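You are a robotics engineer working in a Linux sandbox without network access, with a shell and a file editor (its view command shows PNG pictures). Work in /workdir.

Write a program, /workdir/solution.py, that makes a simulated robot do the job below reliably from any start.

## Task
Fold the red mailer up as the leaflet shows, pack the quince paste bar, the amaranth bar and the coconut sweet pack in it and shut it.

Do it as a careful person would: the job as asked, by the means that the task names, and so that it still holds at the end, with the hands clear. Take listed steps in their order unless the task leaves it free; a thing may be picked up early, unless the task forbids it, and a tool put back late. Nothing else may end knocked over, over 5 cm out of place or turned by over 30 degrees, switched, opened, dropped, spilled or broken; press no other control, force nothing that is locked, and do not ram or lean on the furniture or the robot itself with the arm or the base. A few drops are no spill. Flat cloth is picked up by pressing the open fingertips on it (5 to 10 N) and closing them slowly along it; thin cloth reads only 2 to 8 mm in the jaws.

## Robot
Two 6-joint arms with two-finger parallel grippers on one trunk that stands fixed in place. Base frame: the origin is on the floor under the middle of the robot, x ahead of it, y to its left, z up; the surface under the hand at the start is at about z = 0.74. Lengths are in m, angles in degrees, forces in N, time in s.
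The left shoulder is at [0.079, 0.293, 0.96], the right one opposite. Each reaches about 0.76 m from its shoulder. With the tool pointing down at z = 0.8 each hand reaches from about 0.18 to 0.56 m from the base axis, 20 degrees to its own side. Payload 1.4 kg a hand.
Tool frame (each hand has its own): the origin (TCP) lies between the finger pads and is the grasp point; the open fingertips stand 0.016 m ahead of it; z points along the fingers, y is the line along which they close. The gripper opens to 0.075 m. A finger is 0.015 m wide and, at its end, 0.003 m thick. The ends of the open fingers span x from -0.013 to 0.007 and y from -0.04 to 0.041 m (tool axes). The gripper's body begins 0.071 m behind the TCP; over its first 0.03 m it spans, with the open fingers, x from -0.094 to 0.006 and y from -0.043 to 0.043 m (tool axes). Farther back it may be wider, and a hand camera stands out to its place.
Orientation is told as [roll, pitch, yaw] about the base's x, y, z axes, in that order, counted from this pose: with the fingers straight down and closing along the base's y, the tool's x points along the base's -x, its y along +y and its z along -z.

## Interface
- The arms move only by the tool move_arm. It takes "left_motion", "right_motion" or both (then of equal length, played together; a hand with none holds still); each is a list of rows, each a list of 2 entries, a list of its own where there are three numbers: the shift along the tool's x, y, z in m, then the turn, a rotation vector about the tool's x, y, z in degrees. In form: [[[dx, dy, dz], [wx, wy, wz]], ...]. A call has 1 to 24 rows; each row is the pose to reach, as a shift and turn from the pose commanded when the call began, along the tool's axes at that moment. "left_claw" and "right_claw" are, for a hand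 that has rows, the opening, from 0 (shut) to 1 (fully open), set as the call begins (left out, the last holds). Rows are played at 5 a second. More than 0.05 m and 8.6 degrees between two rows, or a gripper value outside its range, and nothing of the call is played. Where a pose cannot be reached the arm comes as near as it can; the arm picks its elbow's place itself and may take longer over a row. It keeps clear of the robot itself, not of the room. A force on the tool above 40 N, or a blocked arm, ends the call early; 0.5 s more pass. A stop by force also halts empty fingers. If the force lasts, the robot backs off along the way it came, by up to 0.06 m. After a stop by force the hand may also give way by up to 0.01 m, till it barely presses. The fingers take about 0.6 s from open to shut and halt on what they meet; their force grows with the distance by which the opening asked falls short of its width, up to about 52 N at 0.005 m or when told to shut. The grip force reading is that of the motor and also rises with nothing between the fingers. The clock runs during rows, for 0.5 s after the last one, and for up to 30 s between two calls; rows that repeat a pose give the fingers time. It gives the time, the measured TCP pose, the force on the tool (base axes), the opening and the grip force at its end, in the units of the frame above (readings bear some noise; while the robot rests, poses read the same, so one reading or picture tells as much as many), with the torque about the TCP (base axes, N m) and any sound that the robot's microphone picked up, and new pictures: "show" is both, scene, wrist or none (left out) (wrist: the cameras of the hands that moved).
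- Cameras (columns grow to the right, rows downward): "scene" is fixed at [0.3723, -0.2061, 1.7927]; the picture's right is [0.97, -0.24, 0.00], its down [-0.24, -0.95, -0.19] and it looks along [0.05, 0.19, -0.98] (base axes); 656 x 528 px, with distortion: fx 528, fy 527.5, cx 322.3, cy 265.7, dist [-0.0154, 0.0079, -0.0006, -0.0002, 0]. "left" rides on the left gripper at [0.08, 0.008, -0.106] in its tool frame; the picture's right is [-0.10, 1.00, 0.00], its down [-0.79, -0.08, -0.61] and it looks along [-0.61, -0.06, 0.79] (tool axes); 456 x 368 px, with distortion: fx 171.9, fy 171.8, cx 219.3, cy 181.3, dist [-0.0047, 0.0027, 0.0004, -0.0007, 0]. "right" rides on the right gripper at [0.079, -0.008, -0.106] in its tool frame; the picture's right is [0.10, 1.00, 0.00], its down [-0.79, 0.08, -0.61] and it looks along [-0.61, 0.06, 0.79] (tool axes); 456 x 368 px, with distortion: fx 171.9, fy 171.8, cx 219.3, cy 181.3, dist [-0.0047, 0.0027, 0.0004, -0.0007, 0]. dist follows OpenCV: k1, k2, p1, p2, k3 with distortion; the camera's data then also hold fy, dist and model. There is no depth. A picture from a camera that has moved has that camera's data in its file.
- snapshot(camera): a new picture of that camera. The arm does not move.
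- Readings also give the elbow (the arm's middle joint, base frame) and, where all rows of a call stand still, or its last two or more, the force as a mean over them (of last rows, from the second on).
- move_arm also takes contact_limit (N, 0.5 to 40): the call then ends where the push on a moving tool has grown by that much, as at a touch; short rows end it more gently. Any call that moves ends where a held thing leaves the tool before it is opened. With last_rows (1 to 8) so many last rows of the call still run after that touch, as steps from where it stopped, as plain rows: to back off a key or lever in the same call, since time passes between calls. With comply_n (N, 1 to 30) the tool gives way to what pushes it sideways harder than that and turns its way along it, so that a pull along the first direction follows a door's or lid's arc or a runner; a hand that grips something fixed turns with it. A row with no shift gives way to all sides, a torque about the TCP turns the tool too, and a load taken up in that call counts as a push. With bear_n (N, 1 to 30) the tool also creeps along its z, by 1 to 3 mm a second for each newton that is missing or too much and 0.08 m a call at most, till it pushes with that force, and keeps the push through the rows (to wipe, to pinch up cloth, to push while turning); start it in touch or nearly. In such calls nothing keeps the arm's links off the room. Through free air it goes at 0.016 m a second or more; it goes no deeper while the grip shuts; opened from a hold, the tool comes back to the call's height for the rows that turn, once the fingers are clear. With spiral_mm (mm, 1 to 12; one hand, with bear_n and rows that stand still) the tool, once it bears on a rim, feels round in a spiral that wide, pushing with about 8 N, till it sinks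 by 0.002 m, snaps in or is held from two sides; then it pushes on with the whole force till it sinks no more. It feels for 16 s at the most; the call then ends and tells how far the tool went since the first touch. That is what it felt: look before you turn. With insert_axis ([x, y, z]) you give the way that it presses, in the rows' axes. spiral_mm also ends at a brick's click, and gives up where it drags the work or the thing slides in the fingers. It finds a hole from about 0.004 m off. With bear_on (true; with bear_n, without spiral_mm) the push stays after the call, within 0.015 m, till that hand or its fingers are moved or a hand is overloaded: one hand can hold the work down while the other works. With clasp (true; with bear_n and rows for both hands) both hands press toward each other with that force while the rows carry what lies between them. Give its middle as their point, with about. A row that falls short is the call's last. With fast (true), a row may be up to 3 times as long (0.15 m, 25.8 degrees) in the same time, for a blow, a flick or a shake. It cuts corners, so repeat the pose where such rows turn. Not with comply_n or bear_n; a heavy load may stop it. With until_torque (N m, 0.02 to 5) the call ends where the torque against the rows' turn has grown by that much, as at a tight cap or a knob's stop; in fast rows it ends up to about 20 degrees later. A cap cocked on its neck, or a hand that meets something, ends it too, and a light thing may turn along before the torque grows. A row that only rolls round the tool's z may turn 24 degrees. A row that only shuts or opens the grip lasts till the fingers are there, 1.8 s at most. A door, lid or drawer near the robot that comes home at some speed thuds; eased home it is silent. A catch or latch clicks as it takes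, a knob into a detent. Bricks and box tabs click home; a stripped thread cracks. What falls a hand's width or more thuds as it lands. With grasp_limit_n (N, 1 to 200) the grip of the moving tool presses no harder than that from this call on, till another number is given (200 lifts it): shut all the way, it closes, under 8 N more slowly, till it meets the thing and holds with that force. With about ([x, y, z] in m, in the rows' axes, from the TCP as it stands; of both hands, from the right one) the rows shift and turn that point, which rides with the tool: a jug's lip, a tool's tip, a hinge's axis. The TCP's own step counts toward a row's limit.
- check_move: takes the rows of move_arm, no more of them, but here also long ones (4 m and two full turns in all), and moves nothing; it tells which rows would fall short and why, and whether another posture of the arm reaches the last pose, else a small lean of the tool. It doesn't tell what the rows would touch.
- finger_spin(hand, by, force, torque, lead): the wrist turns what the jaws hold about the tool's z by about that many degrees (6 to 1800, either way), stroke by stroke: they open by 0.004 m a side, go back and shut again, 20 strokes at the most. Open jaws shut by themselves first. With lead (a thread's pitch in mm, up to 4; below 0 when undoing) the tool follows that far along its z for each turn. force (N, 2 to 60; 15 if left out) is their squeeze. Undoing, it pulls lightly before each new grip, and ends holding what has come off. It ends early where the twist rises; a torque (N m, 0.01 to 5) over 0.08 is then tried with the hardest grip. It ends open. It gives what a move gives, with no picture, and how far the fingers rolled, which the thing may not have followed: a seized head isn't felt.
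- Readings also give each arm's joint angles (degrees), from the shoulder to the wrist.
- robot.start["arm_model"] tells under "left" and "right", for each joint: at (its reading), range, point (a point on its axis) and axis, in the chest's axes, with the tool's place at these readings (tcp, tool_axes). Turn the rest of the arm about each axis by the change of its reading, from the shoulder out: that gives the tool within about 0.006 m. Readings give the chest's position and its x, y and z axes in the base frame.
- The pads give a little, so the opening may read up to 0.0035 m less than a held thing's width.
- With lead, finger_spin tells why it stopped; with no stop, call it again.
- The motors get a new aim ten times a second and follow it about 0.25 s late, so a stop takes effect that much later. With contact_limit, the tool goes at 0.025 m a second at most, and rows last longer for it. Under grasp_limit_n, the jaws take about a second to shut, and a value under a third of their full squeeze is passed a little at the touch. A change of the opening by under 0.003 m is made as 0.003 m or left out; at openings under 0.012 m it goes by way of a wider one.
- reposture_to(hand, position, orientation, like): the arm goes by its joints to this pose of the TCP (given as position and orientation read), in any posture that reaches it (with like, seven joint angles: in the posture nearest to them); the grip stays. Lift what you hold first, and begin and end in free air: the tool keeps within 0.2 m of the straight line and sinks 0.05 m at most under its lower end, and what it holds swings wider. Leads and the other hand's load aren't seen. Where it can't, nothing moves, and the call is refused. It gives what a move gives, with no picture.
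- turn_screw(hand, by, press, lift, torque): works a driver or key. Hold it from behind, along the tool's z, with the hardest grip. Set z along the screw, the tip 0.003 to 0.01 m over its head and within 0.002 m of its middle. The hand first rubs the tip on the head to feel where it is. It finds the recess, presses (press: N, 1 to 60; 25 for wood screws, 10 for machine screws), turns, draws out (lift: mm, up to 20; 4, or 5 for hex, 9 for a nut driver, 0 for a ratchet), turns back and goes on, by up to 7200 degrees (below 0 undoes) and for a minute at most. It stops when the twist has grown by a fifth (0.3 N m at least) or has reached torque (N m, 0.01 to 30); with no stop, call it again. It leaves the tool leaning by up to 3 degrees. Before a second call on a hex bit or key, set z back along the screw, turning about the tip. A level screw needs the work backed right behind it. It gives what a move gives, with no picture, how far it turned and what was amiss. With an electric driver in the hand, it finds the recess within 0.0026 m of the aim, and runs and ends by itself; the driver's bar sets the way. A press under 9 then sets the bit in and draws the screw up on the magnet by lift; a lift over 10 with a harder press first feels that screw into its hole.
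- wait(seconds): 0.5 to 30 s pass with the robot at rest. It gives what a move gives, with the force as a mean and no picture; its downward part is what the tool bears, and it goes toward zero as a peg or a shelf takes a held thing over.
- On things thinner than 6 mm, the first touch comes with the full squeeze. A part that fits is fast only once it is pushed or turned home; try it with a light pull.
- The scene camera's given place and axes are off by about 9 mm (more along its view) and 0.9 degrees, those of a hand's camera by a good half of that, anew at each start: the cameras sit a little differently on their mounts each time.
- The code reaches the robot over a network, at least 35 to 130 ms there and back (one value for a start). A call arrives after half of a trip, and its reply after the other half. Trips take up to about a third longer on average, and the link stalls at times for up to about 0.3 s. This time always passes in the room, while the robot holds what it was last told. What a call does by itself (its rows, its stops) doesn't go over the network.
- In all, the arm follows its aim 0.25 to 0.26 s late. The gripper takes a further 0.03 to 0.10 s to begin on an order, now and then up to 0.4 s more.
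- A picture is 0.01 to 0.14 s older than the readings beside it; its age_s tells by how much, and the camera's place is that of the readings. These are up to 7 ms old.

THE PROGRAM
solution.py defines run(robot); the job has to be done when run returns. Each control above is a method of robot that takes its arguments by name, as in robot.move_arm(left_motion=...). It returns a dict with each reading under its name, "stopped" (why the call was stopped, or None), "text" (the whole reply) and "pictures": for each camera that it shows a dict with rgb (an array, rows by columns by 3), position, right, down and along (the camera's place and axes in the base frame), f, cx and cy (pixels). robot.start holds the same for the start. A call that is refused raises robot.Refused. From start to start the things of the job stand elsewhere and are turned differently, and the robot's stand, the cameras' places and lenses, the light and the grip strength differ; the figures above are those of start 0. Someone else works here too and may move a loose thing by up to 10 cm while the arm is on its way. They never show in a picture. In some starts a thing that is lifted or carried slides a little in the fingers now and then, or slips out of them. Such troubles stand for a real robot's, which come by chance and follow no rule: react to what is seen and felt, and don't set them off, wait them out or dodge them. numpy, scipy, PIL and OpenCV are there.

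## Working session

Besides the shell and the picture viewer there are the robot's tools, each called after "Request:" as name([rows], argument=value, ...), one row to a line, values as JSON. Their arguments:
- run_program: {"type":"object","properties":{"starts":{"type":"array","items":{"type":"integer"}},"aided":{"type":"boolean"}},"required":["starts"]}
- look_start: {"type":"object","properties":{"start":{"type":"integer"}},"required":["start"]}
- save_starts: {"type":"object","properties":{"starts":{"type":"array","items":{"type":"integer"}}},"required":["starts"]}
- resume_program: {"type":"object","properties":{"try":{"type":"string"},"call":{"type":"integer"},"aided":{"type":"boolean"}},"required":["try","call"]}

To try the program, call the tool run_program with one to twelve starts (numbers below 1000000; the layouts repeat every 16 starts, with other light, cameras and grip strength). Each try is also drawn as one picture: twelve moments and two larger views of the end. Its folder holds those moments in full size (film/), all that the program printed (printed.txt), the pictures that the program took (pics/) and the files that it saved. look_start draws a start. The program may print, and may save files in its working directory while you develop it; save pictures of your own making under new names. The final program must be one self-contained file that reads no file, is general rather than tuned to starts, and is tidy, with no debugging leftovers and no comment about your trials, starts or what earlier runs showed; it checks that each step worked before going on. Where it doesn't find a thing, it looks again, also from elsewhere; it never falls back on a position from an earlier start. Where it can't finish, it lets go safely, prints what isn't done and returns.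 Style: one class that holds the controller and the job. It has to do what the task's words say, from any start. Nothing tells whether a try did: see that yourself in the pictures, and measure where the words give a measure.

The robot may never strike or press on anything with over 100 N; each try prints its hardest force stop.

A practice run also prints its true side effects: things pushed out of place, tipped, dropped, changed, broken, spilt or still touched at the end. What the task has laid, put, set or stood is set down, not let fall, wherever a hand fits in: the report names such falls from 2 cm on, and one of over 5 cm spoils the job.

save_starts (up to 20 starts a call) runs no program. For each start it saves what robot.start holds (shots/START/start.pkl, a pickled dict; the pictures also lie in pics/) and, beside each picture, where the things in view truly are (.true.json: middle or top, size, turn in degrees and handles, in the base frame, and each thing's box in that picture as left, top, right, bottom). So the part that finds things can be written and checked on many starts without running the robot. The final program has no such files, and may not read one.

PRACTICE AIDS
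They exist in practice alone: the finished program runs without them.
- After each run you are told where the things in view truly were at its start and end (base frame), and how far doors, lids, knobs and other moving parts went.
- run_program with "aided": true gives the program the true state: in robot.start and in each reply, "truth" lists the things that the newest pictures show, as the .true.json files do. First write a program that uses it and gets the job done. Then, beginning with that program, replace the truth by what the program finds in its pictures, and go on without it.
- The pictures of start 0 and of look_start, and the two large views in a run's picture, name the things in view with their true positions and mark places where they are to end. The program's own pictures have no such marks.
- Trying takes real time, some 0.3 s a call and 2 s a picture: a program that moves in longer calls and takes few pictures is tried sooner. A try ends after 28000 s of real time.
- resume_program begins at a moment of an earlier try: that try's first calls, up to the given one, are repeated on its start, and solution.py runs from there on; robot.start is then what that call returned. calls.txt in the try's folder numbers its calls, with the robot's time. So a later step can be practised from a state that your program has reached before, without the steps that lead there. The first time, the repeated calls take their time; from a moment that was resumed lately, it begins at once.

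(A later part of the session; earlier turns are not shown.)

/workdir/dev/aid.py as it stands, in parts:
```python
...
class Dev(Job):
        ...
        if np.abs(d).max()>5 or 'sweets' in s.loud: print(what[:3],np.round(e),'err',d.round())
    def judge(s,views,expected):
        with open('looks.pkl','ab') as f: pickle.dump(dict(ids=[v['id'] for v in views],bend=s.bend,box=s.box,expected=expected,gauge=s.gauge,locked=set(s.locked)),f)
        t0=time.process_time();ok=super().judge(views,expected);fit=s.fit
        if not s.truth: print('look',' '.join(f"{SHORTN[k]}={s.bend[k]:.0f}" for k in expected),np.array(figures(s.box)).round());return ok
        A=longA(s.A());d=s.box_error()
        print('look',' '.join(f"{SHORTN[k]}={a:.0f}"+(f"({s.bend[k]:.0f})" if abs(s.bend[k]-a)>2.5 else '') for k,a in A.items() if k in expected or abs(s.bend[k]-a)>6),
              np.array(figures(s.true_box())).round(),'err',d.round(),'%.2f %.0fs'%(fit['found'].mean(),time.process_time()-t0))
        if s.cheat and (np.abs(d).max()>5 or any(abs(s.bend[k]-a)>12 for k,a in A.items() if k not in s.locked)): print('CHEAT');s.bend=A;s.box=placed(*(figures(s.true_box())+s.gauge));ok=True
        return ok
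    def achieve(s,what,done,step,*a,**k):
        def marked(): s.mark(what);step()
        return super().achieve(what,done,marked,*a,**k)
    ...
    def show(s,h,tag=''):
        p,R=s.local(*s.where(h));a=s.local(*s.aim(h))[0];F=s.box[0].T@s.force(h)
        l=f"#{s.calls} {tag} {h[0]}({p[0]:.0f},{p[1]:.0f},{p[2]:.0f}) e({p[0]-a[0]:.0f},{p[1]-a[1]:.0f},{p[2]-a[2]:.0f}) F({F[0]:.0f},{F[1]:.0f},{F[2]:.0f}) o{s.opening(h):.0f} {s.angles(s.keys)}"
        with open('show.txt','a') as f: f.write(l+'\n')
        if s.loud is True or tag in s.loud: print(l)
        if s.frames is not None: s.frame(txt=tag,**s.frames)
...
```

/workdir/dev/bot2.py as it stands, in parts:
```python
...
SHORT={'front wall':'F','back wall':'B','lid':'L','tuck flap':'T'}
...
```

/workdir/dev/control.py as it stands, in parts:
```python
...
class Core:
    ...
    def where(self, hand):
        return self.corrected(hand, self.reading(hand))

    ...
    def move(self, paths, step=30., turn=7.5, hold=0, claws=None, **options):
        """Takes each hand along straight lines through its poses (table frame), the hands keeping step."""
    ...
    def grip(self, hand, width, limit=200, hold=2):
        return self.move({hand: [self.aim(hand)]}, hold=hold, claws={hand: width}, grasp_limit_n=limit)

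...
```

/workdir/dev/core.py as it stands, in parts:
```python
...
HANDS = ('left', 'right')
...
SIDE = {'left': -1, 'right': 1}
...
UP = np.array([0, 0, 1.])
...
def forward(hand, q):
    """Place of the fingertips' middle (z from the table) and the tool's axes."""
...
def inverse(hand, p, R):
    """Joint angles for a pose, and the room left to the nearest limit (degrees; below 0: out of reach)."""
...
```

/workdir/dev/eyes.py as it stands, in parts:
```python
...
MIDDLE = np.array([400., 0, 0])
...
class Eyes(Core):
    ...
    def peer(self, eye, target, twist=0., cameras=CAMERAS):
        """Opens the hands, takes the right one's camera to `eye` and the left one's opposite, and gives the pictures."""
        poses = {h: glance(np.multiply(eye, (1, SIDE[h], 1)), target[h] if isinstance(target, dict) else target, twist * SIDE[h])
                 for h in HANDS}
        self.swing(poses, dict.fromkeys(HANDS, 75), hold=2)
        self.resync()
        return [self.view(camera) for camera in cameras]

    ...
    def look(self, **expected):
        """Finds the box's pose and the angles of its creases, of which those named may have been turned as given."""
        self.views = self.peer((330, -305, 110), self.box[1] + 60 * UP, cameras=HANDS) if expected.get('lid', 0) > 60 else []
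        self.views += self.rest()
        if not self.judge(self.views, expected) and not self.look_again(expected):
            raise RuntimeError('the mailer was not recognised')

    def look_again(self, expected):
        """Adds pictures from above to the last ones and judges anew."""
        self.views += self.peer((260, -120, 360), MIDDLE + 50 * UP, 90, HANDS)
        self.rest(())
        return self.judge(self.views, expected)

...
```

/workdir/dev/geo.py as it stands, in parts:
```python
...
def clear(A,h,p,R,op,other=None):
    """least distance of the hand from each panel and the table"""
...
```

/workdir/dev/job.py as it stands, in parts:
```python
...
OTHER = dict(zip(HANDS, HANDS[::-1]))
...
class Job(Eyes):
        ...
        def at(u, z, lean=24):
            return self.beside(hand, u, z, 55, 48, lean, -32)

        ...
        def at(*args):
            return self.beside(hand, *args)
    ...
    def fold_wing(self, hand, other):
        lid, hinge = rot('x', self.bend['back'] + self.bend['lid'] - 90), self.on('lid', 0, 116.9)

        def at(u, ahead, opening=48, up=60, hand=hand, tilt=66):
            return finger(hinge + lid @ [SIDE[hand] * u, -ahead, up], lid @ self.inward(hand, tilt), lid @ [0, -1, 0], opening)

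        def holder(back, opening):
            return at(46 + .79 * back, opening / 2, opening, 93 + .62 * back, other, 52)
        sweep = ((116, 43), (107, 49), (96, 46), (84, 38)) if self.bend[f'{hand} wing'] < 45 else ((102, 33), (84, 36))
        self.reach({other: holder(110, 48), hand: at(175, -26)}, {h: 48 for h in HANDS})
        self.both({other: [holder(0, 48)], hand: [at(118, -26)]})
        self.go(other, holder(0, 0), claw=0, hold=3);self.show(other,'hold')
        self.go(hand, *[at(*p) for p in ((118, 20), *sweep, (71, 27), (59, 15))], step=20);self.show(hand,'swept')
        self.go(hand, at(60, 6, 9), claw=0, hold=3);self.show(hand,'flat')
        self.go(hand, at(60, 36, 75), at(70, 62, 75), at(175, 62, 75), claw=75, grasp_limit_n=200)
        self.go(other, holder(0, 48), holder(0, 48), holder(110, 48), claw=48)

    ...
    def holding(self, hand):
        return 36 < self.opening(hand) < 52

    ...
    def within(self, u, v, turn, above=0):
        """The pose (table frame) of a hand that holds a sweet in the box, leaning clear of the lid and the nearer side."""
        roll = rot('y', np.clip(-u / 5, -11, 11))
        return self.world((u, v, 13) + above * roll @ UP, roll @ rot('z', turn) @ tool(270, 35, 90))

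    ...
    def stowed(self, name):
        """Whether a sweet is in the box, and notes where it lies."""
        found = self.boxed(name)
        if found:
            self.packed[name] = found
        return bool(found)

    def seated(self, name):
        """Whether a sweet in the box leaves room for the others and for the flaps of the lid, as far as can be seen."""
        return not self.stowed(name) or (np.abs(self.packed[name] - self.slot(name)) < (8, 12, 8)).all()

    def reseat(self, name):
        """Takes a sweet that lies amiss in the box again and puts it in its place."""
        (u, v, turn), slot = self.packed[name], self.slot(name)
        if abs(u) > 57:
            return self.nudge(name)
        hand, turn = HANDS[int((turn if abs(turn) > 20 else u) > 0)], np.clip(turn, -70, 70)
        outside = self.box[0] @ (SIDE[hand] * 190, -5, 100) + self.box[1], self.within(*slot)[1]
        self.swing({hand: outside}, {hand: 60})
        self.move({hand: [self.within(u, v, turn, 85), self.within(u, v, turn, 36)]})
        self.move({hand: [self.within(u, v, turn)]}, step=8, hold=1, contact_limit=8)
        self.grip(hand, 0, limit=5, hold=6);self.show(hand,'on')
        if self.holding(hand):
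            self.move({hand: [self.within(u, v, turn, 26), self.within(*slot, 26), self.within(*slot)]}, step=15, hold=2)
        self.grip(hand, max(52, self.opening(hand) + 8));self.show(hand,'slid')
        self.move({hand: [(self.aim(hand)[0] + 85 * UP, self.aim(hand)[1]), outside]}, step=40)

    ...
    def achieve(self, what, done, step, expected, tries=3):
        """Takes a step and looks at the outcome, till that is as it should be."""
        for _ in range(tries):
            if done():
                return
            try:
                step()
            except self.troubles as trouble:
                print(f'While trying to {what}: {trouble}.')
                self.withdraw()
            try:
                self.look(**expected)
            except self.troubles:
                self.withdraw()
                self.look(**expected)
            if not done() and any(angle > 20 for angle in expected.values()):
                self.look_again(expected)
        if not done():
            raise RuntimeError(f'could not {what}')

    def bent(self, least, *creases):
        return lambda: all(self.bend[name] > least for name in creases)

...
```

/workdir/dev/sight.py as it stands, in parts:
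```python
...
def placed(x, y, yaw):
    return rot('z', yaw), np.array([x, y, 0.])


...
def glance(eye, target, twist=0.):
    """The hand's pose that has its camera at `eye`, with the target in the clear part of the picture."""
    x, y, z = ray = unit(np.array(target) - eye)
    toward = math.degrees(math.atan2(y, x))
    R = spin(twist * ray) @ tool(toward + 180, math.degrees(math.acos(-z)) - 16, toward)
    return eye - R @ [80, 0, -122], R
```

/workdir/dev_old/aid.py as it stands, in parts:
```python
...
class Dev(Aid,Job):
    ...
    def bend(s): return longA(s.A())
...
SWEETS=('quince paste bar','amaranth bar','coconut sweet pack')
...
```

```bash
cd /workdir; cat dev/sight.py
```

```text
from core import *
from scipy.optimize import least_squares
from scipy.spatial.distance import cdist

CARD = 3.
WOOD = np.array([150., 105, 63])
SWEETS = ('quince paste bar', 'amaranth bar', 'coconut sweet pack')
CELL_X, CELL_Y = np.meshgrid(np.arange(0, 900, 4.), np.arange(-700, 700, 4.), indexing='ij')
SWEET_CORNERS = np.array([(x, y, z) for x in (-42.5, 42.5) for y in (-22, 22) for z in (0, 19)])


def both_sides(half):
    return half + [(-u, v) for u, v in half[::-1] if u]


def make_panels():
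    """The blank, in mm: u to the right, v toward the lid. name: (parent, point on the crease, its axis, outline)."""
    panels = {
        'base': (None, None, None, both_sides([(98.2, -59), (98.2, 59)])),
        'front': ('base', (0, -59), (-1, 0), both_sides([(0, -107.5), (5, -108.7), (9, -112), (10.3, -117), (94.8, -117), (94.8, -59)])),
        'back': ('base', (0, 59), (1, 0), both_sides([(94.8, 59), (94.8, 116.9)])),
        'lid': ('back', (0, 116.9), (1, 0), both_sides([(87, 116.9), (87, 231.6)])),
        'tuck': ('lid', (0, 231.6), (1, 0), both_sides([(83, 231.6), (83, 264), (77, 276.5), (63.5, 283)]))}
    ear = [(94.8, 62.5), (146, 62.5), (150, 67), (150, 99.5), (125, 113.5), (94.8, 115.3)]
    for hand, s in SIDE.items():
        for name, parent, outline in (
                ('front ear', 'front', [(u, -v) for u, v in ear[:1] + ear[:0:-1]]),
                ('back ear', 'back', ear),
                ('outer', 'base', [(98.2, -60.5), (156.3, -60.5), (156.3, 60.5), (98.2, 60.5)]),
                ('top', hand + ' outer', [(156.3, -57), (163, -57), (163, 57), (156.3, 57)]),
                ('inner', hand + ' top', [(163, -56.7), (219.5, -53.5), (219.5, 53.5), (163, 56.7)]),
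                ('wing', 'lid', [(87, 120), (97, 121), (110, 129.8), (122.3, 144.2), (132, 158.7), (136.3, 172), (136.3, 208), (87, 225)])):
            panels[f'{hand} {name}'] = (parent, (s * outline[0][0], 0), (0, -s), [(s * u, v) for u, v in outline][::s])
    return panels


PANELS = make_panels()
NAMES = list(PANELS)


def panel_frames(angles, box):
    """Where each panel's flat coordinates (u, v, 0 in the middle of the card) lie in the table frame."""
    frames = {'base': (box[0], box[1] + box[0] @ UP * CARD / 2)}
    for name, (parent, point, axis, _) in list(PANELS.items())[1:]:
        R, c, (Rp, tp) = spin(angles.get(name, 0.) * np.array([*axis, 0.])), np.array([*point, 0.]), frames[parent]
        frames[name] = (Rp @ R, tp + Rp @ (c - R @ c))
    return frames


def survey_blank():
    """A map of the panels (two cells a mm), points along their edges, and which creases carry which panel."""
    chart, rims = np.full((840, 920), -1, np.int8), []
    for k, (_, _, _, outline) in enumerate(PANELS.values()):
        O = np.array(outline, float)
        chart[cv2.fillPoly(np.zeros(chart.shape, np.uint8), [np.int32((O + (230, 125)) * 2)], 1) > 0] = k
        for a, b in zip(O, np.roll(O, -1, 0)):
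            length = np.linalg.norm(b - a)
            n, along = max(1, int(length / 6)), (b - a) / length
            rims += [(k, *(a + along * (1.5 + (i + .5) / n * (length - 3))), 0, *along, 0) for i in range(n) if length > 7]
    rims = np.array(rims)
    beyond = np.int32((rims[:, 1:3] + rims[:, [5, 4]] * (1, -1) + (230, 125)) * 2)
    carries = np.eye(len(NAMES), dtype=bool)
    for k, name in enumerate(NAMES[1:], 1):
        carries[:, k] |= carries[:, NAMES.index(PANELS[name][0])]
    return chart, rims[:, 0].astype(int), rims[:, 1:4], rims[:, 4:], chart[beyond[:, 1], beyond[:, 0]] < 0, carries


CHART, RIM_PANEL, RIM_POINT, RIM_ALONG, RIM_CUT, CARRIES = survey_blank()


def project(view, points):
    X = (points - view['t']) @ view['R']
    z = np.maximum(X[..., 2], 5.)
    x, y = X[..., 0] / z, X[..., 1] / z
    k1, k2, p1, p2, _ = view['dist']
    r2 = np.minimum(x * x + y * y, 4)
    gain = 1 + k1 * r2 + k2 * r2 * r2
    return np.stack([view['f'] * (x * gain + 2 * p1 * x * y + p2 * (r2 + 2 * x * x)) + view['cx'],
                     view['fy'] * (y * gain + p1 * (r2 + 2 * y * y) + 2 * p2 * x * y) + view['cy']], -1)


def sample(image, pixels):
    pixels = np.clip(pixels, -99, 9999).astype(np.float32)
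    return cv2.remap(image, pixels[..., 0], pixels[..., 1], cv2.INTER_LINEAR)


def colour_gain(view, before):
    """The factors that give the table top its standard colour in a picture. Where it shows little of it, those from before."""
    cells = top_view(view, view['image'])[(CELL_X > 350) & (CELL_X < 640) & (np.abs(CELL_Y) < 520)]
    r, g, b = cells.T
    wood = cells[(g > .58 * r) & (g < .86 * r) & (g - b > .16 * r) & (b > .2 * r) & (r > 40) & (r < 245)]
    return np.float32(WOOD / np.median(wood, 0) if len(wood) > 2000 else before)


def is_card(rgb):
    r, g, b = np.moveaxis(rgb, -1, 0)
    return (g < .48 * r) & (g - b < .2 * (r - b)) & (b < g + .04 * r) & (r > 20)


def is_wood(rgb):
    r, g, b = np.moveaxis(rgb, -1, 0)
    return (g > .59 * r) & (g < .82 * r) & (g - b > .19 * r) & (b > .28 * r) & (b < .55 * r) & (r > 25)


def is_robot(rgb):
    return (rgb.max(-1) < 90) & (rgb.min(-1) > .62 * rgb.max(-1)) | (rgb.max(-1) < 20)


def sweet_votes(name, view, boxed):
    """Where a picture has the colour that tells this sweet, and how far each pixel speaks for or against the sweet.
    In the box there is no wood, so there a paler yellow counts too."""
    r, g, b = np.moveaxis(view['image'], -1, 0)
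    yellow = (b < (.72 * g if boxed else .24 * r)) & (g > .52 * r) & (g < r) & (r > 45)
    green = (g > 1.2 * r) & (g > 1.2 * b) & (g > 18)
    pink = (b > .96 * g) & (b > .38 * r) & (g < .68 * r) & (r > 60)
    white = (b > .6 * r) & (g > .7 * r) & (g < 1.05 * r) & (r > 75)
    against = -np.float32((np.abs(view['vote']) == 1) | yellow | green | pink)
    if name == 'quince paste bar':
        return yellow, np.where(yellow | (b < .27 * r) & (b < .55 * g) & (r > 25), 1, against)
    if name == 'amaranth bar':
        return green, np.where((g > r) & (g > 1.1 * b), 1, np.where(white, .15 if boxed else .4, against))
    return pink, np.where(pink | white | (b > .8 * g) & (b > .42 * r) & (r > 75) & (g < r) & (view['vote'] < 1), 1, against)


def unit(vectors):
    return vectors / (np.linalg.norm(vectors, axis=-1, keepdims=True) + 1e-9)


def make_view(picture, gain):
    """A picture in standard colours, with its camera's data and a vote for or against card in each pixel."""
    U, _, V = np.linalg.svd(np.array([picture['right'], picture['down'], picture['along']]).T)
    R, t = U @ V, np.array(picture['position']) * 1000 - TABLE * UP
    view = {'f': picture['f'], 'fy': picture['fy'], 'cx': picture['cx'] - .5, 'cy': picture['cy'] - .5, 'dist': picture['dist'],
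            'told': (R, t), 'R': R, 't': t, 'image': cv2.GaussianBlur(picture['rgb'].astype(np.float32), (0, 0), .6)}
    gain = colour_gain(view, gain)
    image = view['image'] * gain
    vote = np.where(is_card(image), 1, np.where(is_wood(image), -1, np.where(is_robot(image), 0, -.4))).astype(np.float32)
    return dict(view, gain=gain, image=image, vote=vote, small=cv2.resize(vote, None, fx=.5, fy=.5, interpolation=cv2.INTER_AREA))


def first_hit(frames, eye, points):
    """The first panel on the sight line through each point (-1: none), and how far along it lies (1: at the point)."""
    which, depth = np.full(len(points), -1), np.full(len(points), np.inf)
    for k, (R, t) in enumerate(frames.values()):
        o, d = (eye - t) @ R, (points - eye) @ R
        s = -o[2] / (d[:, 2] + 1e-9)
        cell = np.clip((o[:2] + d[:, :2] * s[:, None] + (230, 125)) * 2, 0, (919, 839)).astype(int)
        hit = (CHART[cell[:, 1], cell[:, 0]] == k) & (s > 0) & (s < depth)
        which[hit], depth[hit] = k, s[hit]
    return which, depth


def match_edges(view, frames, reach):
    """Seeks the mailer's edges within `reach` pixels of where the model has them.
    Gives the points, their panels, the directions searched and the offsets found (nan: no such edge there)."""
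    Rs, ts = (np.array(x)[RIM_PANEL] for x in zip(*frames.values()))
    P, along = np.einsum('nij,nj->ni', Rs, RIM_POINT) + ts, np.einsum('nij,nj->ni', Rs, RIM_ALONG)
    ray = P - view['t']
    far = np.linalg.norm(ray, axis=1)
    out = unit(np.cross(ray, along))
    out *= np.sign((out * np.cross(along, Rs[:, :, 2])).sum(1))[:, None]
    rim = P + Rs[:, :, 2] * np.sign((out * Rs[:, :, 2]).sum(1))[:, None] * CARD / 2
    aside = out * (1 + 2.5 * far / view['f'])[:, None]
    inner, inner_depth = first_hit(frames, view['t'], P - aside)
    outer, outer_depth = first_hit(frames, view['t'], rim + aside)
    seen = ((inner == RIM_PANEL) | (inner >= 0) & ((1 - inner_depth) * far < 6)) & (ray @ view['R'][:, 2] > .45 * far) & (far > 60)
    skyline = outer < 0
    seen &= skyline | (RIM_CUT & (inner == RIM_PANEL) & ((outer_depth - 1) * far > 12))
    P, along, out, skyline, panel = np.where((skyline & ~RIM_CUT)[:, None], rim, P)[seen], along[seen], out[seen], skyline[seen], RIM_PANEL[seen]
    if not len(P):
        return P, panel, P[:, :2], P[:, 0], skyline
    at = project(view, P)
    normal = unit(project(view, P + along) - at)[:, ::-1] * (1, -1)
    normal *= np.sign((normal * (project(view, P + out) - at)).sum(1))[:, None]
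    steps = np.arange(-reach - 3, reach + 3.1, .5)
    rgb = sample(view['image'], at[:, None] + normal[:, None] * steps[:, None])
    card, i = is_card(rgb), np.arange(6, len(steps) - 6)
    ground = ~card & ~is_robot(rgb)
    tint = rgb[..., 1] - .53 * rgb[..., 0]
    crossing = (tint[:, i] < 0) & (tint[:, i + 1] >= 0) & card[:, i - 5] & ground[:, i + 4] & ground[:, i + 6]
    change = np.abs(np.diff(np.log(rgb[..., :2] + 8), axis=1)).sum(2)
    change = cv2.GaussianBlur(change, (9, 1), 2)
    ridge = (change[:, i] > .035) & (change[:, i] >= change[:, i - 1]) & (change[:, i] > change[:, i + 1]) & card[:, i - 6] & card[:, i + 6]
    window = tint[:, i[:, None] + np.arange(-5, 7)]
    share = np.clip((window[..., -1:] - window) / (window[..., -1:] - window[..., :1] + 1e-6), 0, 1)
    offsets = steps[i] + np.where(skyline[:, None], share.sum(2) / 2 - 2.75, .25)
    cost = np.where(np.where(skyline[:, None], crossing, ridge), np.abs(offsets), np.inf)
    best = cost.argmin(1)
    offset = np.where(np.isfinite(cost.min(1)), offsets[np.arange(len(P)), best], np.nan)
    clear = (card | is_wood(rgb))[:, len(steps) // 2 + np.array([-6, 6])].all(1) | np.isfinite(offset)
    return P[clear], panel[clear], normal[clear], offset[clear], skyline[clear]


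def own_share(view, P):
    """For each edge point 1, or a half if a different edge falls on the same spot of the picture."""
    at = project(view, P)
    spacing = 3.5 * view['f'] / np.linalg.norm(P - view['t'], axis=1)
    return 1 - .5 * ((cdist(at, at) < np.maximum(spacing, 2)[:, None]) & (cdist(P, P) > 25)).any(1)


def pixel_rates(view, P, normal):
    """How the points' pictures move along the normals, per mm of their own movement."""
    at = project(view, P)
    return np.stack([((project(view, P + d * .1) - at) * normal).sum(1) * 10 for d in np.eye(3)], 1)


def twist_rates(rates, P, centre):
    return np.hstack([rates, np.radians(np.cross(P - centre, rates))])


def fit_model(views, angles, box, box_slack, angle_slack, view_slack, reaches=(12, 9, 6, 4, 3, 2.5, 2.5)):
    """Fits the box's pose, the creases named in angle_slack and the cameras' poses to the pictures.
    A slack is how far (mm, degrees) a figure is likely to be off. The views are moved in place."""
    angles, creases = dict(angles), list(angle_slack)
    slack = np.maximum(np.concatenate([box_slack, [angle_slack[c] for c in creases], *view_slack]), 1e-3)
    total, first_view = np.zeros(len(slack)), 6 + len(creases)
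    for reach in reaches:
        frames = panel_frames(angles, box)
        H, g, matches = np.diag(slack ** -2.), -total / slack ** 2, []
        for n, view in enumerate(views):
            P, panel, normal, offset, skyline = match_edges(view, frames, reach)
            matches.append((view, P, np.abs(offset) < 1.5))
            good = np.isfinite(offset)
            P, panel, offset, rates = P[good], panel[good], offset[good], pixel_rates(view, P[good], normal[good])
            J = np.zeros((len(P), len(slack)))
            J[:, :6] = twist_rates(rates, P, box[1])
            J[:, first_view + 6 * n:first_view + 6 * n + 6] = -twist_rates(rates, P, view['t'])
            for k, name in enumerate(creases, 6):
                (R, t), (_, point, axis, _) = frames[name], PANELS[name]
                levers = np.cross(R @ [*axis, 0], P - R @ [*point, 0] - t)
                J[:, k] = CARRIES[NAMES.index(name), panel] * (np.linalg.norm(levers, axis=1) > 10) * np.radians((levers * rates).sum(1))
            weight = np.where(skyline[good], 1., .3 * (reach < 5)) / (1 + (offset / max(.7, reach / 4)) ** 2)
            H += J.T @ (J * weight[:, None])
            g += J.T @ (weight * offset)
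        step = np.linalg.solve(H, g)
        total += step
        box = (spin(step[3:6]) @ box[0], box[1] + step[:3])
        for name, change in zip(creases, step[6:]):
            angles[name] = angles.get(name, 0.) + change
        for view, change in zip(views, step[first_view:].reshape(-1, 6)):
            view['R'], view['t'] = spin(change[3:]) @ view['R'], view['t'] + change[:3]
    return {'angles': angles, 'box': box, 'found': np.concatenate([found for _, _, found in matches]), 'spread': np.linalg.inv(H),
            'support': sum((found - .5) @ own_share(view, P) for view, P, found in matches)}


def covered(view, vote, shapes):
    """The sum of a picture of votes within the outlines of flat or convex shapes."""
    mask, scale = np.zeros(vote.shape, np.uint8), vote.shape[1] / view['image'].shape[1]
    points = np.vstack(shapes)
    ends = np.cumsum([len(shape) for shape in shapes])[:-1]
    pixels = np.int32(np.clip((project(view, points) + .5) * scale - .5, -3e3, 3e3) * 16)
    for outline, depth in zip(np.split(pixels, ends), np.split((points - view['t']) @ view['R'][:, 2], ends)):
        if depth.min() > 10:
            cv2.fillPoly(mask, [cv2.convexHull(outline)], 1, shift=4)
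    return cv2.mean(vote, mask)[0] * cv2.countNonZero(mask)


def outlines(angles, box):
    return [np.array(PANELS[name][3]) @ R.T[:2] + t for name, (R, t) in panel_frames(angles, box).items()]


def climb(score, x, steps, gain):
    """Changes one figure at a time, in ever smaller steps, for as long as that raises the score by `gain`."""
    x, best = np.array(x, float), score(x)
    for size in (1, .5, .25):
        for _ in range(12):
            before = best
            for step in np.diag(steps) * size:
                value, moved = max(((score(x + d), x + d) for d in (step, -step)), key=lambda pair: pair[0])
                if value > best + gain:
                    best, x = value, moved
            if best == before:
                break
    return x


def placed(x, y, yaw):
    return rot('z', yaw), np.array([x, y, 0.])


def figures(box):
    return box[1][0], box[1][1], math.degrees(math.atan2(box[0][1, 0], box[0][0, 0]))


def silhouette(views, angles, box):
    """How well the model covers the card in the pictures, and nothing else."""
    shapes = outlines(angles, box)
    return sum(covered(view, view['small'], shapes) for view in views)


def rough_fit(views, angles, box, creases):
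    """Moves the box and turns the creases till the model covers the card in the pictures."""
    def state(x):
        return dict(angles, **dict(zip(creases, x[3:]))), placed(*x[:3])
    return state(climb(lambda x: silhouette(views, *state(x)), [*figures(box), *(angles[c] for c in creases)],
                       [16, 16, 8] + [20] * len(creases), 6))


def aim_view(view, shapes):
    """Turns a camera, whose direction may be some degrees off, till the model covers the card in its picture."""
    turn = climb(lambda w: covered(dict(view, R=view['R'] @ spin(w)), view['small'], shapes), np.zeros(3), [4, 4, 4], 1)
    view['R'] = view['R'] @ spin(turn)


def top_view(view, image, height=0.):
    """A picture laid on a level plane, in the cells of the table's chart."""
    points = np.stack([CELL_X, CELL_Y, np.full(CELL_X.shape, height)], -1)
    ray = unit(points - view['t'])
    return sample(np.float32(image), np.where(((ray @ view['R'][:, 2] > .4) & (ray[..., 2] < -.3))[..., None], project(view, points), -99))


def best_place(votes, shapes, yaws, allowed=1.):
    """Lays flat shapes on a top view every way. Gives the pose that has most votes within them and fewest round them."""
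    size, best = int(np.abs(np.vstack(shapes)).max() / 4) + 12, (-np.inf,)
    for yaw in yaws:
        stamp = np.zeros((2 * size + 1,) * 2, np.uint8)
        for shape in shapes:
            cv2.fillPoly(stamp, [np.int32((shape[:, :2] @ rot('z', yaw)[:2, :2].T / 4 + size)[:, ::-1] * 16)], 1, shift=4)
        stamp = np.float32(2. * stamp - cv2.dilate(stamp, np.ones((9, 9))))
        _, score, _, (j, i) = cv2.minMaxLoc(cv2.matchTemplate(np.pad(np.float32(votes), size), stamp, cv2.TM_CCORR) * allowed)
        if score > best[0]:
            best = score, (CELL_X[i, j], CELL_Y[i, j], yaw), score / np.abs(stamp).sum()
    return best[1:] if len(best) > 1 else ((0, 0, 0), 0.)


def find_blank(views):
    """The flat blank's pose, and how much of it is seen."""
    votes = np.clip(sum(top_view(view, view['vote']) for view in views), -1, 1)
    return best_place(votes, outlines({}, placed(0, 0, 0)), range(0, 360, 4))


def chart_ground(views):
    """For each cell of the top view, how many pictures show wood there, how many card and how many something else."""
    return [sum(top_view(view, np.abs(view['vote'] - vote) < .1) for view in views) for vote in (-1, 1, -.4)]


def chart_bare(views):
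    wood, card, other = chart_ground(views)
    return wood > card + other / 2


def find_edge(views):
    """How far ahead the table begins."""
    wood, card, other = chart_ground(views)
    table = np.where(card > wood + other, -.1, np.sign(wood - card - other))
    return 4. * np.argmin(np.cumsum(table.sum(1))[:100])


def through_opening(view, angles, box):
    """A view with all blacked out but the inside of the box."""
    mask = np.zeros(view['vote'].shape, np.uint8)
    rim = np.array([(u, v, 60) for u, v in both_sides([(90, -57), (90, 57)])]) @ box[0].T + box[1]
    lid = [shape for name, shape in zip(NAMES, outlines(angles, box)) if CARRIES[NAMES.index('lid'), NAMES.index(name)]]
    for shape in [rim] + lid:
        cv2.fillPoly(mask, [np.int32(np.clip(project(view, shape), -3e3, 3e3) * 16)], int(shape is rim), shift=4)
    return dict(view, image=view['image'] * mask[..., None], vote=view['vote'] * mask)


def find_sweet(views, name, area, boxed=False):
    """A sweet's place and the direction of its length, or None. `area` marks the cells where it may lie."""
    floor = CARD * boxed
    marks, votes = zip(*(map(np.float32, sweet_votes(name, view, boxed)) for view in views))
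    marks = cv2.blur(sum(top_view(view, mark, floor + 16) for view, mark in zip(views, marks)), (23, 23))
    laid = sum(top_view(view, vote, floor + 16) for view, vote in zip(views, votes))
    x, share = best_place(laid, [SWEET_CORNERS[[0, 2, 6, 4]]], range(0, 180, 10), np.float32(area & (marks > .008)))
    if share < .3:
        return None
    # A white side in the shade looks like the table, so such votes count mainly on the top.
    doubts = [np.minimum(vote, 0) * .7 * (name == 'coconut sweet pack' and not boxed) for vote in votes]

    def body(x):
        return SWEET_CORNERS @ rot('z', x[2]).T + (*x[:2], floor)

    def score(x):
        return sum(covered(view, vote - doubt, [body(x)]) + covered(view, doubt, [body(x)[1::2]])
                   for view, vote, doubt in zip(views, votes, doubts))
    x = climb(score, x, [5, 5, 7], 0)
    shown = max(covered(view, np.float32(vote == 1), [body(x)[1::2]]) / (covered(view, np.ones_like(vote), [body(x)[1::2]]) + 30)
                for view, vote in zip(views, votes))
    return x if shown > .4 else None


HOME = inverse('right', np.array([300., -300, 200]), tool(180))[0]
RIG_SLACK = np.array(([.4] * 3 + [3.5] * 3 + [2.5] * 3 + [6] * 3 + [.5] * 3) * 2 + [9, 9, 12, .9, .9, .9])


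def arm_errors(rig, hand):
    """An arm's joint offsets, the shift of its foot, and the shift and turn of its camera on the hand."""
    x = rig[15 * HANDS.index(hand):][:15]
    return x[:6], x[6:9] + forward(hand, HOME)[0] - forward(hand, HOME + x[:6])[0], x[9:12], spin(x[12:])


def true_pose(rig, hand, q):
    offset, stand, _, _ = arm_errors(rig, hand)
    p, R = forward(hand, q + offset)
    return p + stand, R


def camera_pose(rig, view):
    R, t = view['told']
    if view['camera'] == 'scene':
        return spin(rig[33:]) @ R, t + rig[30:33]
    (p0, R0), (p, R1) = forward(view['camera'], view['joints']), true_pose(rig, view['camera'], view['joints'])
    _, _, shift, turn = arm_errors(rig, view['camera'])
    return R1 @ turn @ R0.T @ R, p + R1 @ (R0.T @ (t - p0) + shift)


def glance(eye, target, twist=0.):
    """The hand's pose that has its camera at `eye`, with the target in the clear part of the picture."""
    x, y, z = ray = unit(np.array(target) - eye)
    toward = math.degrees(math.atan2(y, x))
    R = spin(twist * ray) @ tool(toward + 180, math.degrees(math.acos(-z)) - 16, toward)
    return eye - R @ [80, 0, -122], R
```

```bash
cd /workdir; grep -n "==" runs/089_start1/log.txt | sed -n 10,40p | cut -c1-90; grep -n "==\|^look" runs/089_start28/log.txt | sed -n 20,80p | cut -c1-130; cat dev/geo.py | sed -n 30,91p
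```

```text
30:== pack the quince paste bar @236 t=361
33:== pack the amaranth bar @249 t=385
36:== pack the coconut sweet pack @262 t=408
39:== straighten the coconut sweet pack @275 t=432
42:== fold the right wing @285 t=453
44:== fold the left wing @296 t=469
46:== fold the tuck flap @307 t=484
48:== lower the lid @317 t=500
49:== draw the quince paste bar clear of the flaps @317 t=500
52:== draw the amaranth bar clear of the flaps @328 t=515
55:== set the box straight @339 t=531
59:== lower the lid @366 t=567
60:== set the box straight @366 t=567
65:== set the box straight @372 t=580
67:== fold the right wing @381 t=593
70:== fold the right wing @399 t=615
72:== fold the tuck flap @407 t=631
76:== fold the tuck flap @425 t=652
80:== fold the tuck flap @440 t=673
87:== lower the lid @465 t=705
88:== draw the coconut sweet pack clear of the flaps @465 t=705
91:== fold the tuck flap @473 t=722
95:== fold the tuck flap @491 t=744
99:== fold the tuck flap @506 t=766
107:== end @534 t=804
30:== lock the left side @254 t=412
33:look lo=90 lt=80 li=99 [409.  -1. -89.] err [ 1. -1. -0.] 0.93 0s
34:== pack the quince paste bar @281 t=452
35:look  [410.  -1. -89.] err [ 2. -1. -0.] 0.94 0s
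37:== pack the amaranth bar @294 t=475
38:look  [410.  -2. -89.] err [ 1. -1.  0.] 0.93 0s
40:== straighten the amaranth bar @307 t=499
41:look  [410.  -1. -89.] err [ 1. -1.  0.] 0.93 0s
42:== straighten the amaranth bar @318 t=517
43:look  [414.   3. -92.] err [ 2. -1.  0.] 0.94 0s
44:== pack the coconut sweet pack @329 t=536
45:look  [414.   3. -92.] err [ 1. -1. -0.] 0.93 0s
47:== straighten the coconut sweet pack @342 t=559
49:look  [414.   4. -92.] err [ 2. -0.  0.] 0.94 0s
50:== straighten the coconut sweet pack @352 t=579
52:look  [416.  17. -93.] err [2. 0. 0.] 0.93 1s
53:== straighten the coconut sweet pack @362 t=598
55:look  [418.  29. -95.] err [1. 0. 0.] 0.92 0s
56:== straighten the coconut sweet pack @372 t=617
58:look  [420.  42. -95.] err [ 1. -0. -0.] 0.92 0s
59:== set the box straight @382 t=636
60:look  [394.   6. -90.] err [ 1. -1.  0.] 0.91 0s
61:== fold the right wing @391 t=651
62:look lw=0 rw=23 [385.  10. -92.] err [ 2. -1.  0.] 0.90 1s
63:look lw=0 rw=23 [385.  10. -92.] err [ 2. -0.  0.] 0.82 1s
64:== fold the right wing @409 t=674
65:look lw=0 rw=92 [385.  13. -92.] err [ 1. -0.  0.] 0.90 1s
66:== fold the left wing @417 t=690
67:look lw=91 rw=92 [385.  10. -91.] err [ 1. -0.  0.] 0.92 1s
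68:== fold the tuck flap @428 t=706
69:look T=48 [386.  12. -92.] err [ 1. -0.  0.] 0.92 1s
70:== lower the lid @438 t=722
71:== draw the quince paste bar clear of the flaps @438 t=722
73:look  [386.  11. -92.] err [ 1. -1. -0.] 0.91 0s
74:== draw the amaranth bar clear of the flaps @449 t=738
76:look  [386.  14. -92.] err [ 1. -1.  0.] 0.92 0s
77:== set the box straight @460 t=753
78:look  [376.   3. -78.] err [ 0. -0.  0.] 0.90 1s
79:look L=41(44) lw=91(88) rw=92 [376.   3. -78.] err [-1.  0.  0.] 0.89 1s
80:== tuck the flap in @482 t=785
81:look L=69(71) T=103(99) [377.   3. -78.] err [ 0.  0. -0.] 0.86 1s
82:== press the lid home @501 t=811
83:look L=79(84) T=98 [377.   3. -78.] err [-0.  1. -0.] 0.88 1s
84:look L=79 T=98 [377.   3. -78.] err [-0. -0. -0.] 0.83 1s
85:== press the lid home @519 t=832
86:look L=79(85) T=98(104) [377.   3. -78.] err [-0.  1. -0.] 0.90 1s
87:look L=79 T=98(102) [377.   3. -78.] err [-0.  0. -0.] 0.87 1s
88:== press the lid home @534 t=852
89:look L=80(85) T=98(105) [377.   3. -78.] err [-0.  1.  0.] 0.88 1s
90:look L=80 T=98(102) [377.   3. -78.] err [-0.  0.  0.] 0.85 1s
92:== end @552 t=876
    """surface points in the tool frame, origin at the fingertips' middle; op: opening in mm"""
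    P=[];L=[]
    for s in (1,-1):
        for d in np.r_[0:30:3,30:88:6]:
            th=np.interp(d,[0,25,45,68,87],[3,7,16,28,28]);x0=max(-94,np.interp(d,[0,69],[-6,-94]))
            for x in np.linspace(x0,7,max(2,int((7-x0)/6))):
                for y in (op/2,min(op/2+th,max(48,op/2+3))): P.append((x,s*y,-d));L.append('fin%+d'%s)
    for d in (87,100,117,140):
        for x in np.linspace(-94,6,11):
            for y in np.linspace(-48,48,11):
                if d==87 or abs(y)>47 or x<-93 or x>5: P.append((x,y,-d));L.append('body')
    for d in range(150,230,15):
        for a in np.arange(0,6.28,.4): P.append((-44+35*np.cos(a),35*np.sin(a),-d));L.append('wrist')
    c=np.array([80,8 if h=='left' else -8,-122.])
    for d in np.array(np.meshgrid(*[[-13,0,13]]*3)).reshape(3,-1).T: P.append(c+d);L.append('cam')
    for k in np.linspace(0,1,9): P.append(c*k+(1-k)*np.array([0,0,-140]));L.append('cam')
    return np.array(P,float),np.array(L)
def clear(A,h,p,R,op,other=None):
    """least distance of the hand from each panel and the table"""
    P,L=hand_pts(h,op);W=P@R.T+p;out={}
    i=W[:,2].argmin();out['table']=(W[i,2],L[i])
    for n,(Rn,tn) in frames(A).items():
        Q=(W-tn)@Rn;O=np.array(PAN[n][3],float);a=O;b=np.roll(O,-1,0);e=b-a
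        w=Q[:,None,:2]-a;t=np.clip((w*e).sum(2)/(e*e).sum(1),0,1);d=np.linalg.norm(w-t[...,None]*e,axis=2).min(1)
        ins=(((a[:,1]>Q[:,1:2])!=(b[:,1]>Q[:,1:2]))&(w[...,0]<e[:,0]*w[...,1]/(e[:,1]+1e-9))).sum(1)%2==1
        D=np.hypot(np.where(ins,0,d),Q[:,2]-1.5)-1.5;i=D.argmin();out[n]=(D[i],L[i])
    if other is not None:
        P2,L2=hand_pts(other[0],other[3]);W2=P2@other[2].T+other[1]
        from scipy.spatial import cKDTree
        d,j=cKDTree(W2).query(W);i=d.argmin();out['hand']=(d[i],L[i]+'/'+L2[j[i]])
    return out
def near(A,h,p,R,op,other=None,lim=12):
    return ' '.join(f"{k}:{d:.0f}({l})" for k,(d,l) in clear(A,h,np.array(p,float),R,op,other).items() if d<(lim if k!='hand' else 60))
def hand_faces(h,op):
    from scipy.spatial import ConvexHull
    P,L=hand_pts(h,op);F=[]
    for l in ('fin+1','fin-1','body','wrist','cam'):
        Q=P[L==l]
        if l=='cam': Q=Q[:27]
        F+=[Q[s] for s in ConvexHull(Q,qhull_options='Qt').simplices]
    return F
def view(A,hands,az=-60,el=25,size=(420,340),sc=.85,c=(0,20,90),box=None,txt=''):
    """orthographic z-buffered view; hands: (h,p,R,op)"""
    d=-(Rz(az)@Ry(-el)@[1,0,0]);r=Rz(az)@[0,1,0];dn=np.cross(d,r);M=np.array([r,dn,d])
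    im=np.full((size[1],size[0],3),235,np.uint8);zb=np.full(im.shape[:2],1e9);yy,xx=np.mgrid[:size[1],:size[0]]
    def draw(W,col,edge):
        X=(W-c)@M.T*sc+[size[0]/2,size[1]/2,0];n=sum(np.cross(X[i]-X[0],X[i+1]-X[0]) for i in range(1,len(X)-1));n=n/(np.linalg.norm(n)+1e-9)
        m=np.zeros(im.shape[:2],np.uint8);q=[(X[:,:2]*16).astype(np.int32)];cv2.fillPoly(m,q,1,shift=4)
        if edge: cv2.polylines(m,q,True,2,1,shift=4)
        z=np.clip(X[0,2]-(n[0]*(xx-X[0,0])+n[1]*(yy-X[0,1]))/(n[2] if abs(n[2])>1e-3 else 1e-3),X[:,2].min(),X[:,2].max());k=(m>0)&(z<zb)
        im[k]=np.array(col)*(.55+.45*abs(n@[.3,.5,.81]));im[k&(m==2)]=0;zb[k]=z[k]
    draw(np.array([[-300,-170,-.5],[300,-170,-.5],[300,330,-.5],[-300,330,-.5]]),(170,210,235),1)
    Rb,tb=box or (np.eye(3),np.zeros(3))
    for n,(R,t) in frames(A).items():
        O=np.array(PAN[n][3],float);draw((np.c_[O,O[:,0]*0+1.5]@R.T+t)@Rb.T+tb,(70,70,240),1)
    for h,p,R,op in hands:
        for f in hand_faces(h,op): draw(f@R.T+p,(150,200,120) if h=='left' else (220,160,120),0)
    cv2.putText(im,txt,(4,14),0,.45,(0,0,0),1)
    return im
def sheet(ims,fn,cols=3):
    ims=ims+[ims[0]*0]*(-len(ims)%cols)
    cv2.imwrite(fn,np.vstack([np.hstack(ims[i:i+cols]) for i in range(0,len(ims),cols)]))
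```

```bash
cd /workdir/dev; cat > /tmp/cl.py <<'E'
import sys
sys.path.insert(0,'/workdir/dev')
from aid import *
rest={h:glance(np.multiply((235,-365,245),(1,SIDE[h],1)),MIDDLE+50*UP,0) for h in HANDS}
for eye in [(260,-120,360),(290,-110,370),(310,-100,380)]:
  top={h:glance(np.multiply(eye,(1,SIDE[h],1)),MIDDLE+50*UP,90*SIDE[h]) for h in HANDS}
  print(eye,top['right'][0].round(),top['left'][0].round(),inverse('right',*top['right']))
  for yaw,c in ((-90,(388,0)),(-90,(360,0)),(0,(388,-55)),(180,(388,55)),(-45,(388,0))):
    for L in (-12,10,40):
      A=dict.fromkeys(SHORT.values(),0.)|dict(B=90,F=80,L=L,T=10);B,t=placed(*c,yaw);m=(999,)
      for h in HANDS:
        a,b=inverse(h,*rest[h])[0],inverse(h,*top[h])[0]
        for k in np.linspace(0,1,7):
          p,R=forward(h,a+(b-a)*k);d=geo.clear(A,h,B.T@(p-t),B.T@R,75);n=min(d,key=lambda n:d[n][0]);m=min(m,(round(d[n][0]),h,k,n))
      print('  ',yaw,c,L,m)
E
python /tmp/cl.py
```

```text
(260, -120, 360) [ 342. -107.  240.] [342. 107. 240.] (array([ 14.2,  -1.6, 113.8,  46.8,  62.2,  64.4]), np.float64(41.16614701130696))
   -90 (388, 0) -12 (103, 'left', np.float64(1.0), 'T')
   -90 (388, 0) 10 (54, 'left', np.float64(1.0), 'T')
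   -90 (388, 0) 40 (67, 'left', np.float64(1.0), 'T')
   -90 (360, 0) -12 (80, 'left', np.float64(1.0), 'T')
   -90 (360, 0) 10 (41, 'left', np.float64(1.0), 'T')
   -90 (360, 0) 40 (63, 'left', np.float64(1.0), 'T')
   0 (388, -55) -12 (61, 'left', np.float64(1.0), 'T')
   0 (388, -55) 10 (59, 'right', np.float64(1.0), 'T')
   0 (388, -55) 40 (42, 'right', np.float64(1.0), 'T')
   180 (388, 55) -12 (61, 'right', np.float64(1.0), 'T')
   180 (388, 55) 10 (59, 'left', np.float64(1.0), 'T')
   180 (388, 55) 40 (42, 'left', np.float64(1.0), 'T')
   -45 (388, 0) -12 (44, 'left', np.float64(1.0), 'T')
   -45 (388, 0) 10 (43, 'left', np.float64(1.0), 'T')
   -45 (388, 0) 40 (78, 'right', np.float64(1.0), 'T')
(290, -110, 370) [364. -98. 245.] [364.  98. 245.] (array([15.4,  8.8, 99.6, 56.7, 63.4, 60.3]), np.float64(31.305063784777843))
   -90 (388, 0) -12 (81, 'left', np.float64(1.0), 'T')
   -90 (388, 0) 10 (42, 'left', np.float64(1.0), 'T')
   -90 (388, 0) 40 (64, 'left', np.float64(1.0), 'T')
   -90 (360, 0) -12 (61, 'left', np.float64(1.0), 'T')
   -90 (360, 0) 10 (39, 'left', np.float64(1.0), 'T')
   -90 (360, 0) 40 (68, 'left', np.float64(1.0), 'T')
   0 (388, -55) -12 (53, 'left', np.float64(1.0), 'T')
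   0 (388, -55) 10 (52, 'right', np.float64(1.0), 'T')
   0 (388, -55) 40 (46, 'right', np.float64(1.0), 'T')
   180 (388, 55) -12 (53, 'right', np.float64(1.0), 'T')
   180 (388, 55) 10 (52, 'left', np.float64(1.0), 'T')
   180 (388, 55) 40 (46, 'left', np.float64(1.0), 'T')
   -45 (388, 0) -12 (41, 'left', np.float64(1.0), 'T')
   -45 (388, 0) 10 (46, 'left', np.float64(1.0), 'T')
   -45 (388, 0) 40 (77, 'right', np.float64(1.0), 'T')
(310, -100, 380) [377. -90. 251.] [377.  90. 251.] (array([16.7, 16.4, 87.7, 65.3, 64.9, 58. ]), np.float64(22.667718705465674))
   -90 (388, 0) -12 (70, 'left', np.float64(1.0), 'T')
   -90 (388, 0) 10 (40, 'left', np.float64(1.0), 'T')
   -90 (388, 0) 40 (69, 'left', np.float64(1.0), 'T')
   -90 (360, 0) -12 (53, 'left', np.float64(1.0), 'T')
   -90 (360, 0) 10 (46, 'left', np.float64(1.0), 'T')
   -90 (360, 0) 40 (77, 'left', np.float64(1.0), 'T')
   0 (388, -55) -12 (50, 'left', np.float64(1.0), 'T')
   0 (388, -55) 10 (50, 'right', np.float64(1.0), 'T')
   0 (388, -55) 40 (53, 'right', np.float64(1.0), 'T')
   180 (388, 55) -12 (50, 'right', np.float64(1.0), 'T')
   180 (388, 55) 10 (50, 'left', np.float64(1.0), 'T')
   180 (388, 55) 40 (53, 'left', np.float64(1.0), 'T')
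   -45 (388, 0) -12 (35, 'left', np.float64(1.0), 'T')
   -45 (388, 0) 10 (44, 'left', np.float64(1.0), 'T')
   -45 (388, 0) 40 (72, 'right', np.float64(1.0), 'T')
```

```bash
cd /workdir/dev; python - <<'E'
import re
s=open('eyes.py').read()
old=s[s.index("        self.views += self.rest()\n        if not self.judge"):s.index("    def judge(")]
new='''        self.views += self.rest() + self.peer((260, -120, 360), MIDDLE + 50 * UP, 90, HANDS)
        self.rest(())
        if not self.judge(self.views, expected):
            raise RuntimeError('the mailer was not recognised')

'''
s=s.replace(old,new);open('eyes.py','w').write(s)
s=open('job.py').read()
s=s.replace('''            if not done() and any(angle > 20 for angle in expected.values()):
                self.look_again(expected)
''','')
s=s.replace("sweep = ((116, 43), (107, 49), (96, 46), (84, 38)) if","sweep = ((114, 36), (105, 42), (95, 42), (84, 36)) if")
s=s.replace("def at(u, ahead, opening=48, up=60, hand=hand, tilt=66):","def at(u, ahead, opening=48, up=68, hand=hand, tilt=66):")
s=s.replace('''        self.grip(hand, 0, limit=5, hold=6);self.show(hand,'on')
        if self.holding(hand):
            self.move({hand: [self.within(u, v, turn, 26), self.within(*slot, 26), self.within(*slot)]}, step=15, hold=2)
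''','''        if self.where(hand)[0][2] < 19:
            self.grip(hand, 0, limit=5, hold=6);self.show(hand,'on')
        if self.holding(hand):
            self.move({hand: [self.within(u, v, turn, 26), self.within(*slot, 26), self.within(*slot)]}, step=15, hold=2)
''')
s=s.replace('''        """Whether a sweet in the box leaves room for the others and for the flaps of the lid, as far as can be seen."""
        return not self.stowed(name) or (np.abs''','''        """Whether a sweet in the box leaves room for those still to come, as far as can be seen."""
        return name == SWEETS[-1] or not self.stowed(name) or (np.abs''')
open('job.py','w').write(s)
E
cd ..; cat > solution.py <<'E'
import sys
sys.path.insert(0,'/workdir/dev')
from aid import *
def run(robot):
    b=Dev(robot);b.loud=('hold','swept','flat');b.keys=('L','rw','lw');b.look()
    for hand in HANDS[::-1]:
        wing, opposite = f'{hand} wing', f'{OTHER[hand]} wing'
        b.achieve(f'fold the {wing}', b.bent(84, wing), lambda: b.fold_wing(hand, OTHER[hand]),{wing: 88, opposite: b.bend[opposite]},1)
E
```

```text
(no output)
```

Request:
resume_program(try="089_start28", call=391, aided=true)

```text
start 28: the program ran to its end; ended at 702 s after 38 calls; force stops 0; side effects: none; picture: runs/090_start28/film.png
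truly, at the start (base frame, m): red mailer middle [0.386, 0.015, 0.741], turned -84.0 degrees; quince paste bar middle [0.333, 0.281, 0.75], turned -149.0 degrees; red mailer inside top [0.39, 0.016, 0.743], turned -84.0 degrees; amaranth bar middle [0.581, 0.278, 0.749], turned 22.0 degrees; coconut sweet pack middle [0.531, -0.208, 0.749], turned -17.0 degrees; red mailer left inner wall middle [0.365, 0.206, 0.741], turned to 0.0 degrees (shut 90.0, open 0.0); red mailer right front ear middle [0.314, -0.115, 0.741], turned to -0.0 degrees (shut 90.0, open 0.0); red mailer left wall top middle [0.369, 0.174, 0.741], turned to 0.0 degrees (shut 90.0, open 0.0); red mailer front wall middle [0.299, 0.005, 0.741], turned to 0.0 degrees (shut 90.0, open 0.0); red mailer left outer wall middle [0.372, 0.142, 0.741], turned to -0.0 degrees (shut 90.0, open 0.0); red mailer left front ear middle [0.287, 0.126, 0.741], turned to -0.0 degrees (shut 90.0, open 0.0); red mailer right outer wall middle [0.401, -0.112, 0.741], turned to -0.0 degrees (shut 90.0, open 0.0); red mailer right wall top middle [0.404, -0.144, 0.741], turned to 0.0 degrees (shut 90.0, open 0.0); red mailer left back ear middle [0.459, 0.145, 0.741], turned to 0.0 degrees (shut 90.0, open 0.0); red mailer right inner wall middle [0.408, -0.175, 0.741], turned to 0.0 degrees (shut 90.0, open 0.0); red mailer right back ear middle [0.486, -0.096, 0.741], turned to 0.0 degrees (shut 90.0, open 0.0)
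truly, at the end (base frame, m): red mailer middle [0.394, 0.006, 0.741], turned -89.0 degrees; quince paste bar middle [0.394, -0.051, 0.753], turned -89.0 degrees; red mailer inside top [0.398, 0.006, 0.743], turned -89.0 degrees; amaranth bar middle [0.405, 0.073, 0.752], turned 91.0 degrees; coconut sweet pack middle [0.406, 0.029, 0.752], turned -89.0 degrees; red mailer left lid wing middle [0.445, 0.093, 0.862], turned to 91.0 degrees (shut 90.0, open 0.0); red mailer left wall top middle [0.392, 0.101, 0.8], turned to 82.5 degrees (shut 90.0, open 0.0); red mailer right lid wing middle [0.447, -0.08, 0.862], turned to 91.0 degrees (shut 90.0, open 0.0); red mailer right wall top middle [0.395, -0.089, 0.8], turned to 81.6 degrees (shut 90.0, open 0.0); red mailer left outer wall middle [0.392, 0.104, 0.771], turned to 89.6 degrees (shut 90.0, open 0.0); red mailer left inner wall middle [0.392, 0.097, 0.772], turned to 96.7 degrees (shut 90.0, open 0.0); red mailer right outer wall middle [0.395, -0.093, 0.771], turned to 89.6 degrees (shut 90.0, open 0.0); red mailer right inner wall middle [0.395, -0.086, 0.772], turned to 97.6 degrees (shut 90.0, open 0.0); red mailer tuck flap middle [0.482, 0.007, 0.936], turned to 11.1 degrees (shut 90.0, open 0.0); red mailer front wall middle [0.334, 0.005, 0.77], turned to 89.6 degrees (shut 90.0, open 0.0); red mailer lid middle [0.467, 0.007, 0.855], turned to -13.9 degrees (shut 90.0, open 0.0)
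truly, parts that move: red mailer left inner wall turns from 90 (shut) to 0 (open) degrees: 0 at the start, -0.1 to 105.9 on the way, 96.7 at the end; red mailer right front ear turns from 90 (shut) to 0 (open) degrees: -0 at the start, -12.7 to 133.3 on the way, 89.5 at the end; red mailer left wall top turns from 90 (shut) to 0 (open) degrees: 0 at the start, -0.1 to 99.6 on the way, 82.5 at the end; red mailer front wall turns from 90 (shut) to 0 (open) degrees: 0 at the start, 0 to 140.9 on the way, 89.6 at the end; red mailer left outer wall turns from 90 (shut) to 0 (open) degrees: -0 at the start, -0 to 90.4 on the way, 89.6 at the end; red mailer left front ear turns from 90 (shut) to 0 (open) degrees: -0 at the start, -12.7 to 139 on the way, 89.5 at the end; red mailer right outer wall turns from 90 (shut) to 0 (open) degrees: -0 at the start, -0 to 90.4 on the way, 89.6 at the end; red mailer right wall top turns from 90 (shut) to 0 (open) degrees: 0 at the start, 0 to 98.1 on the way, 81.6 at the end
resumed 0.3 391
look  [394.   6. -90.] err [ 2. -0.  0.] 0.81 1s
== fold the right wing @399 t=658
#402 hold l(-44,82,151) e(2,0,1) F(0,-2,-0) o2 L=-14 lw=0 rw=-0 |-1,-3,-0 r-0,-0,-0
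#403 swept r(62,79,120) e(3,-5,-4) F(2,-6,-0) o48 L=-15 lw=0 rw=156 |-6,-7,-0 r-0,-0,-0
#404 flat r(59,69,125) e(-1,-5,-1) F(3,4,0) o5 L=-14 lw=0 rw=172 |-5,-4,-0 r0,-0,-0
look lw=0 rw=91 [392.  10. -90.] err [ 2. -0.  0.] 0.82 1s
== fold the left wing @414 t=680
#417 hold r(45,81,151) e(-1,-1,2) F(-0,-3,0) o2 L=-14 lw=0 rw=91 |-0,-2,-0 r0,-0,0
#418 swept l(-62,83,121) e(-3,-2,-3) F(-0,-7,1) o48 L=-15 lw=156 rw=91 |7,-6,0 r0,-0,0
#419 flat l(-60,73,124) e(-0,-1,-2) F(-2,4,0) o5 L=-14 lw=172 rw=91 |4,0,0 r0,0,1
look lw=91 rw=91 [394.   6. -89.] err [ 2. -0.  0.] 0.83 1s
```

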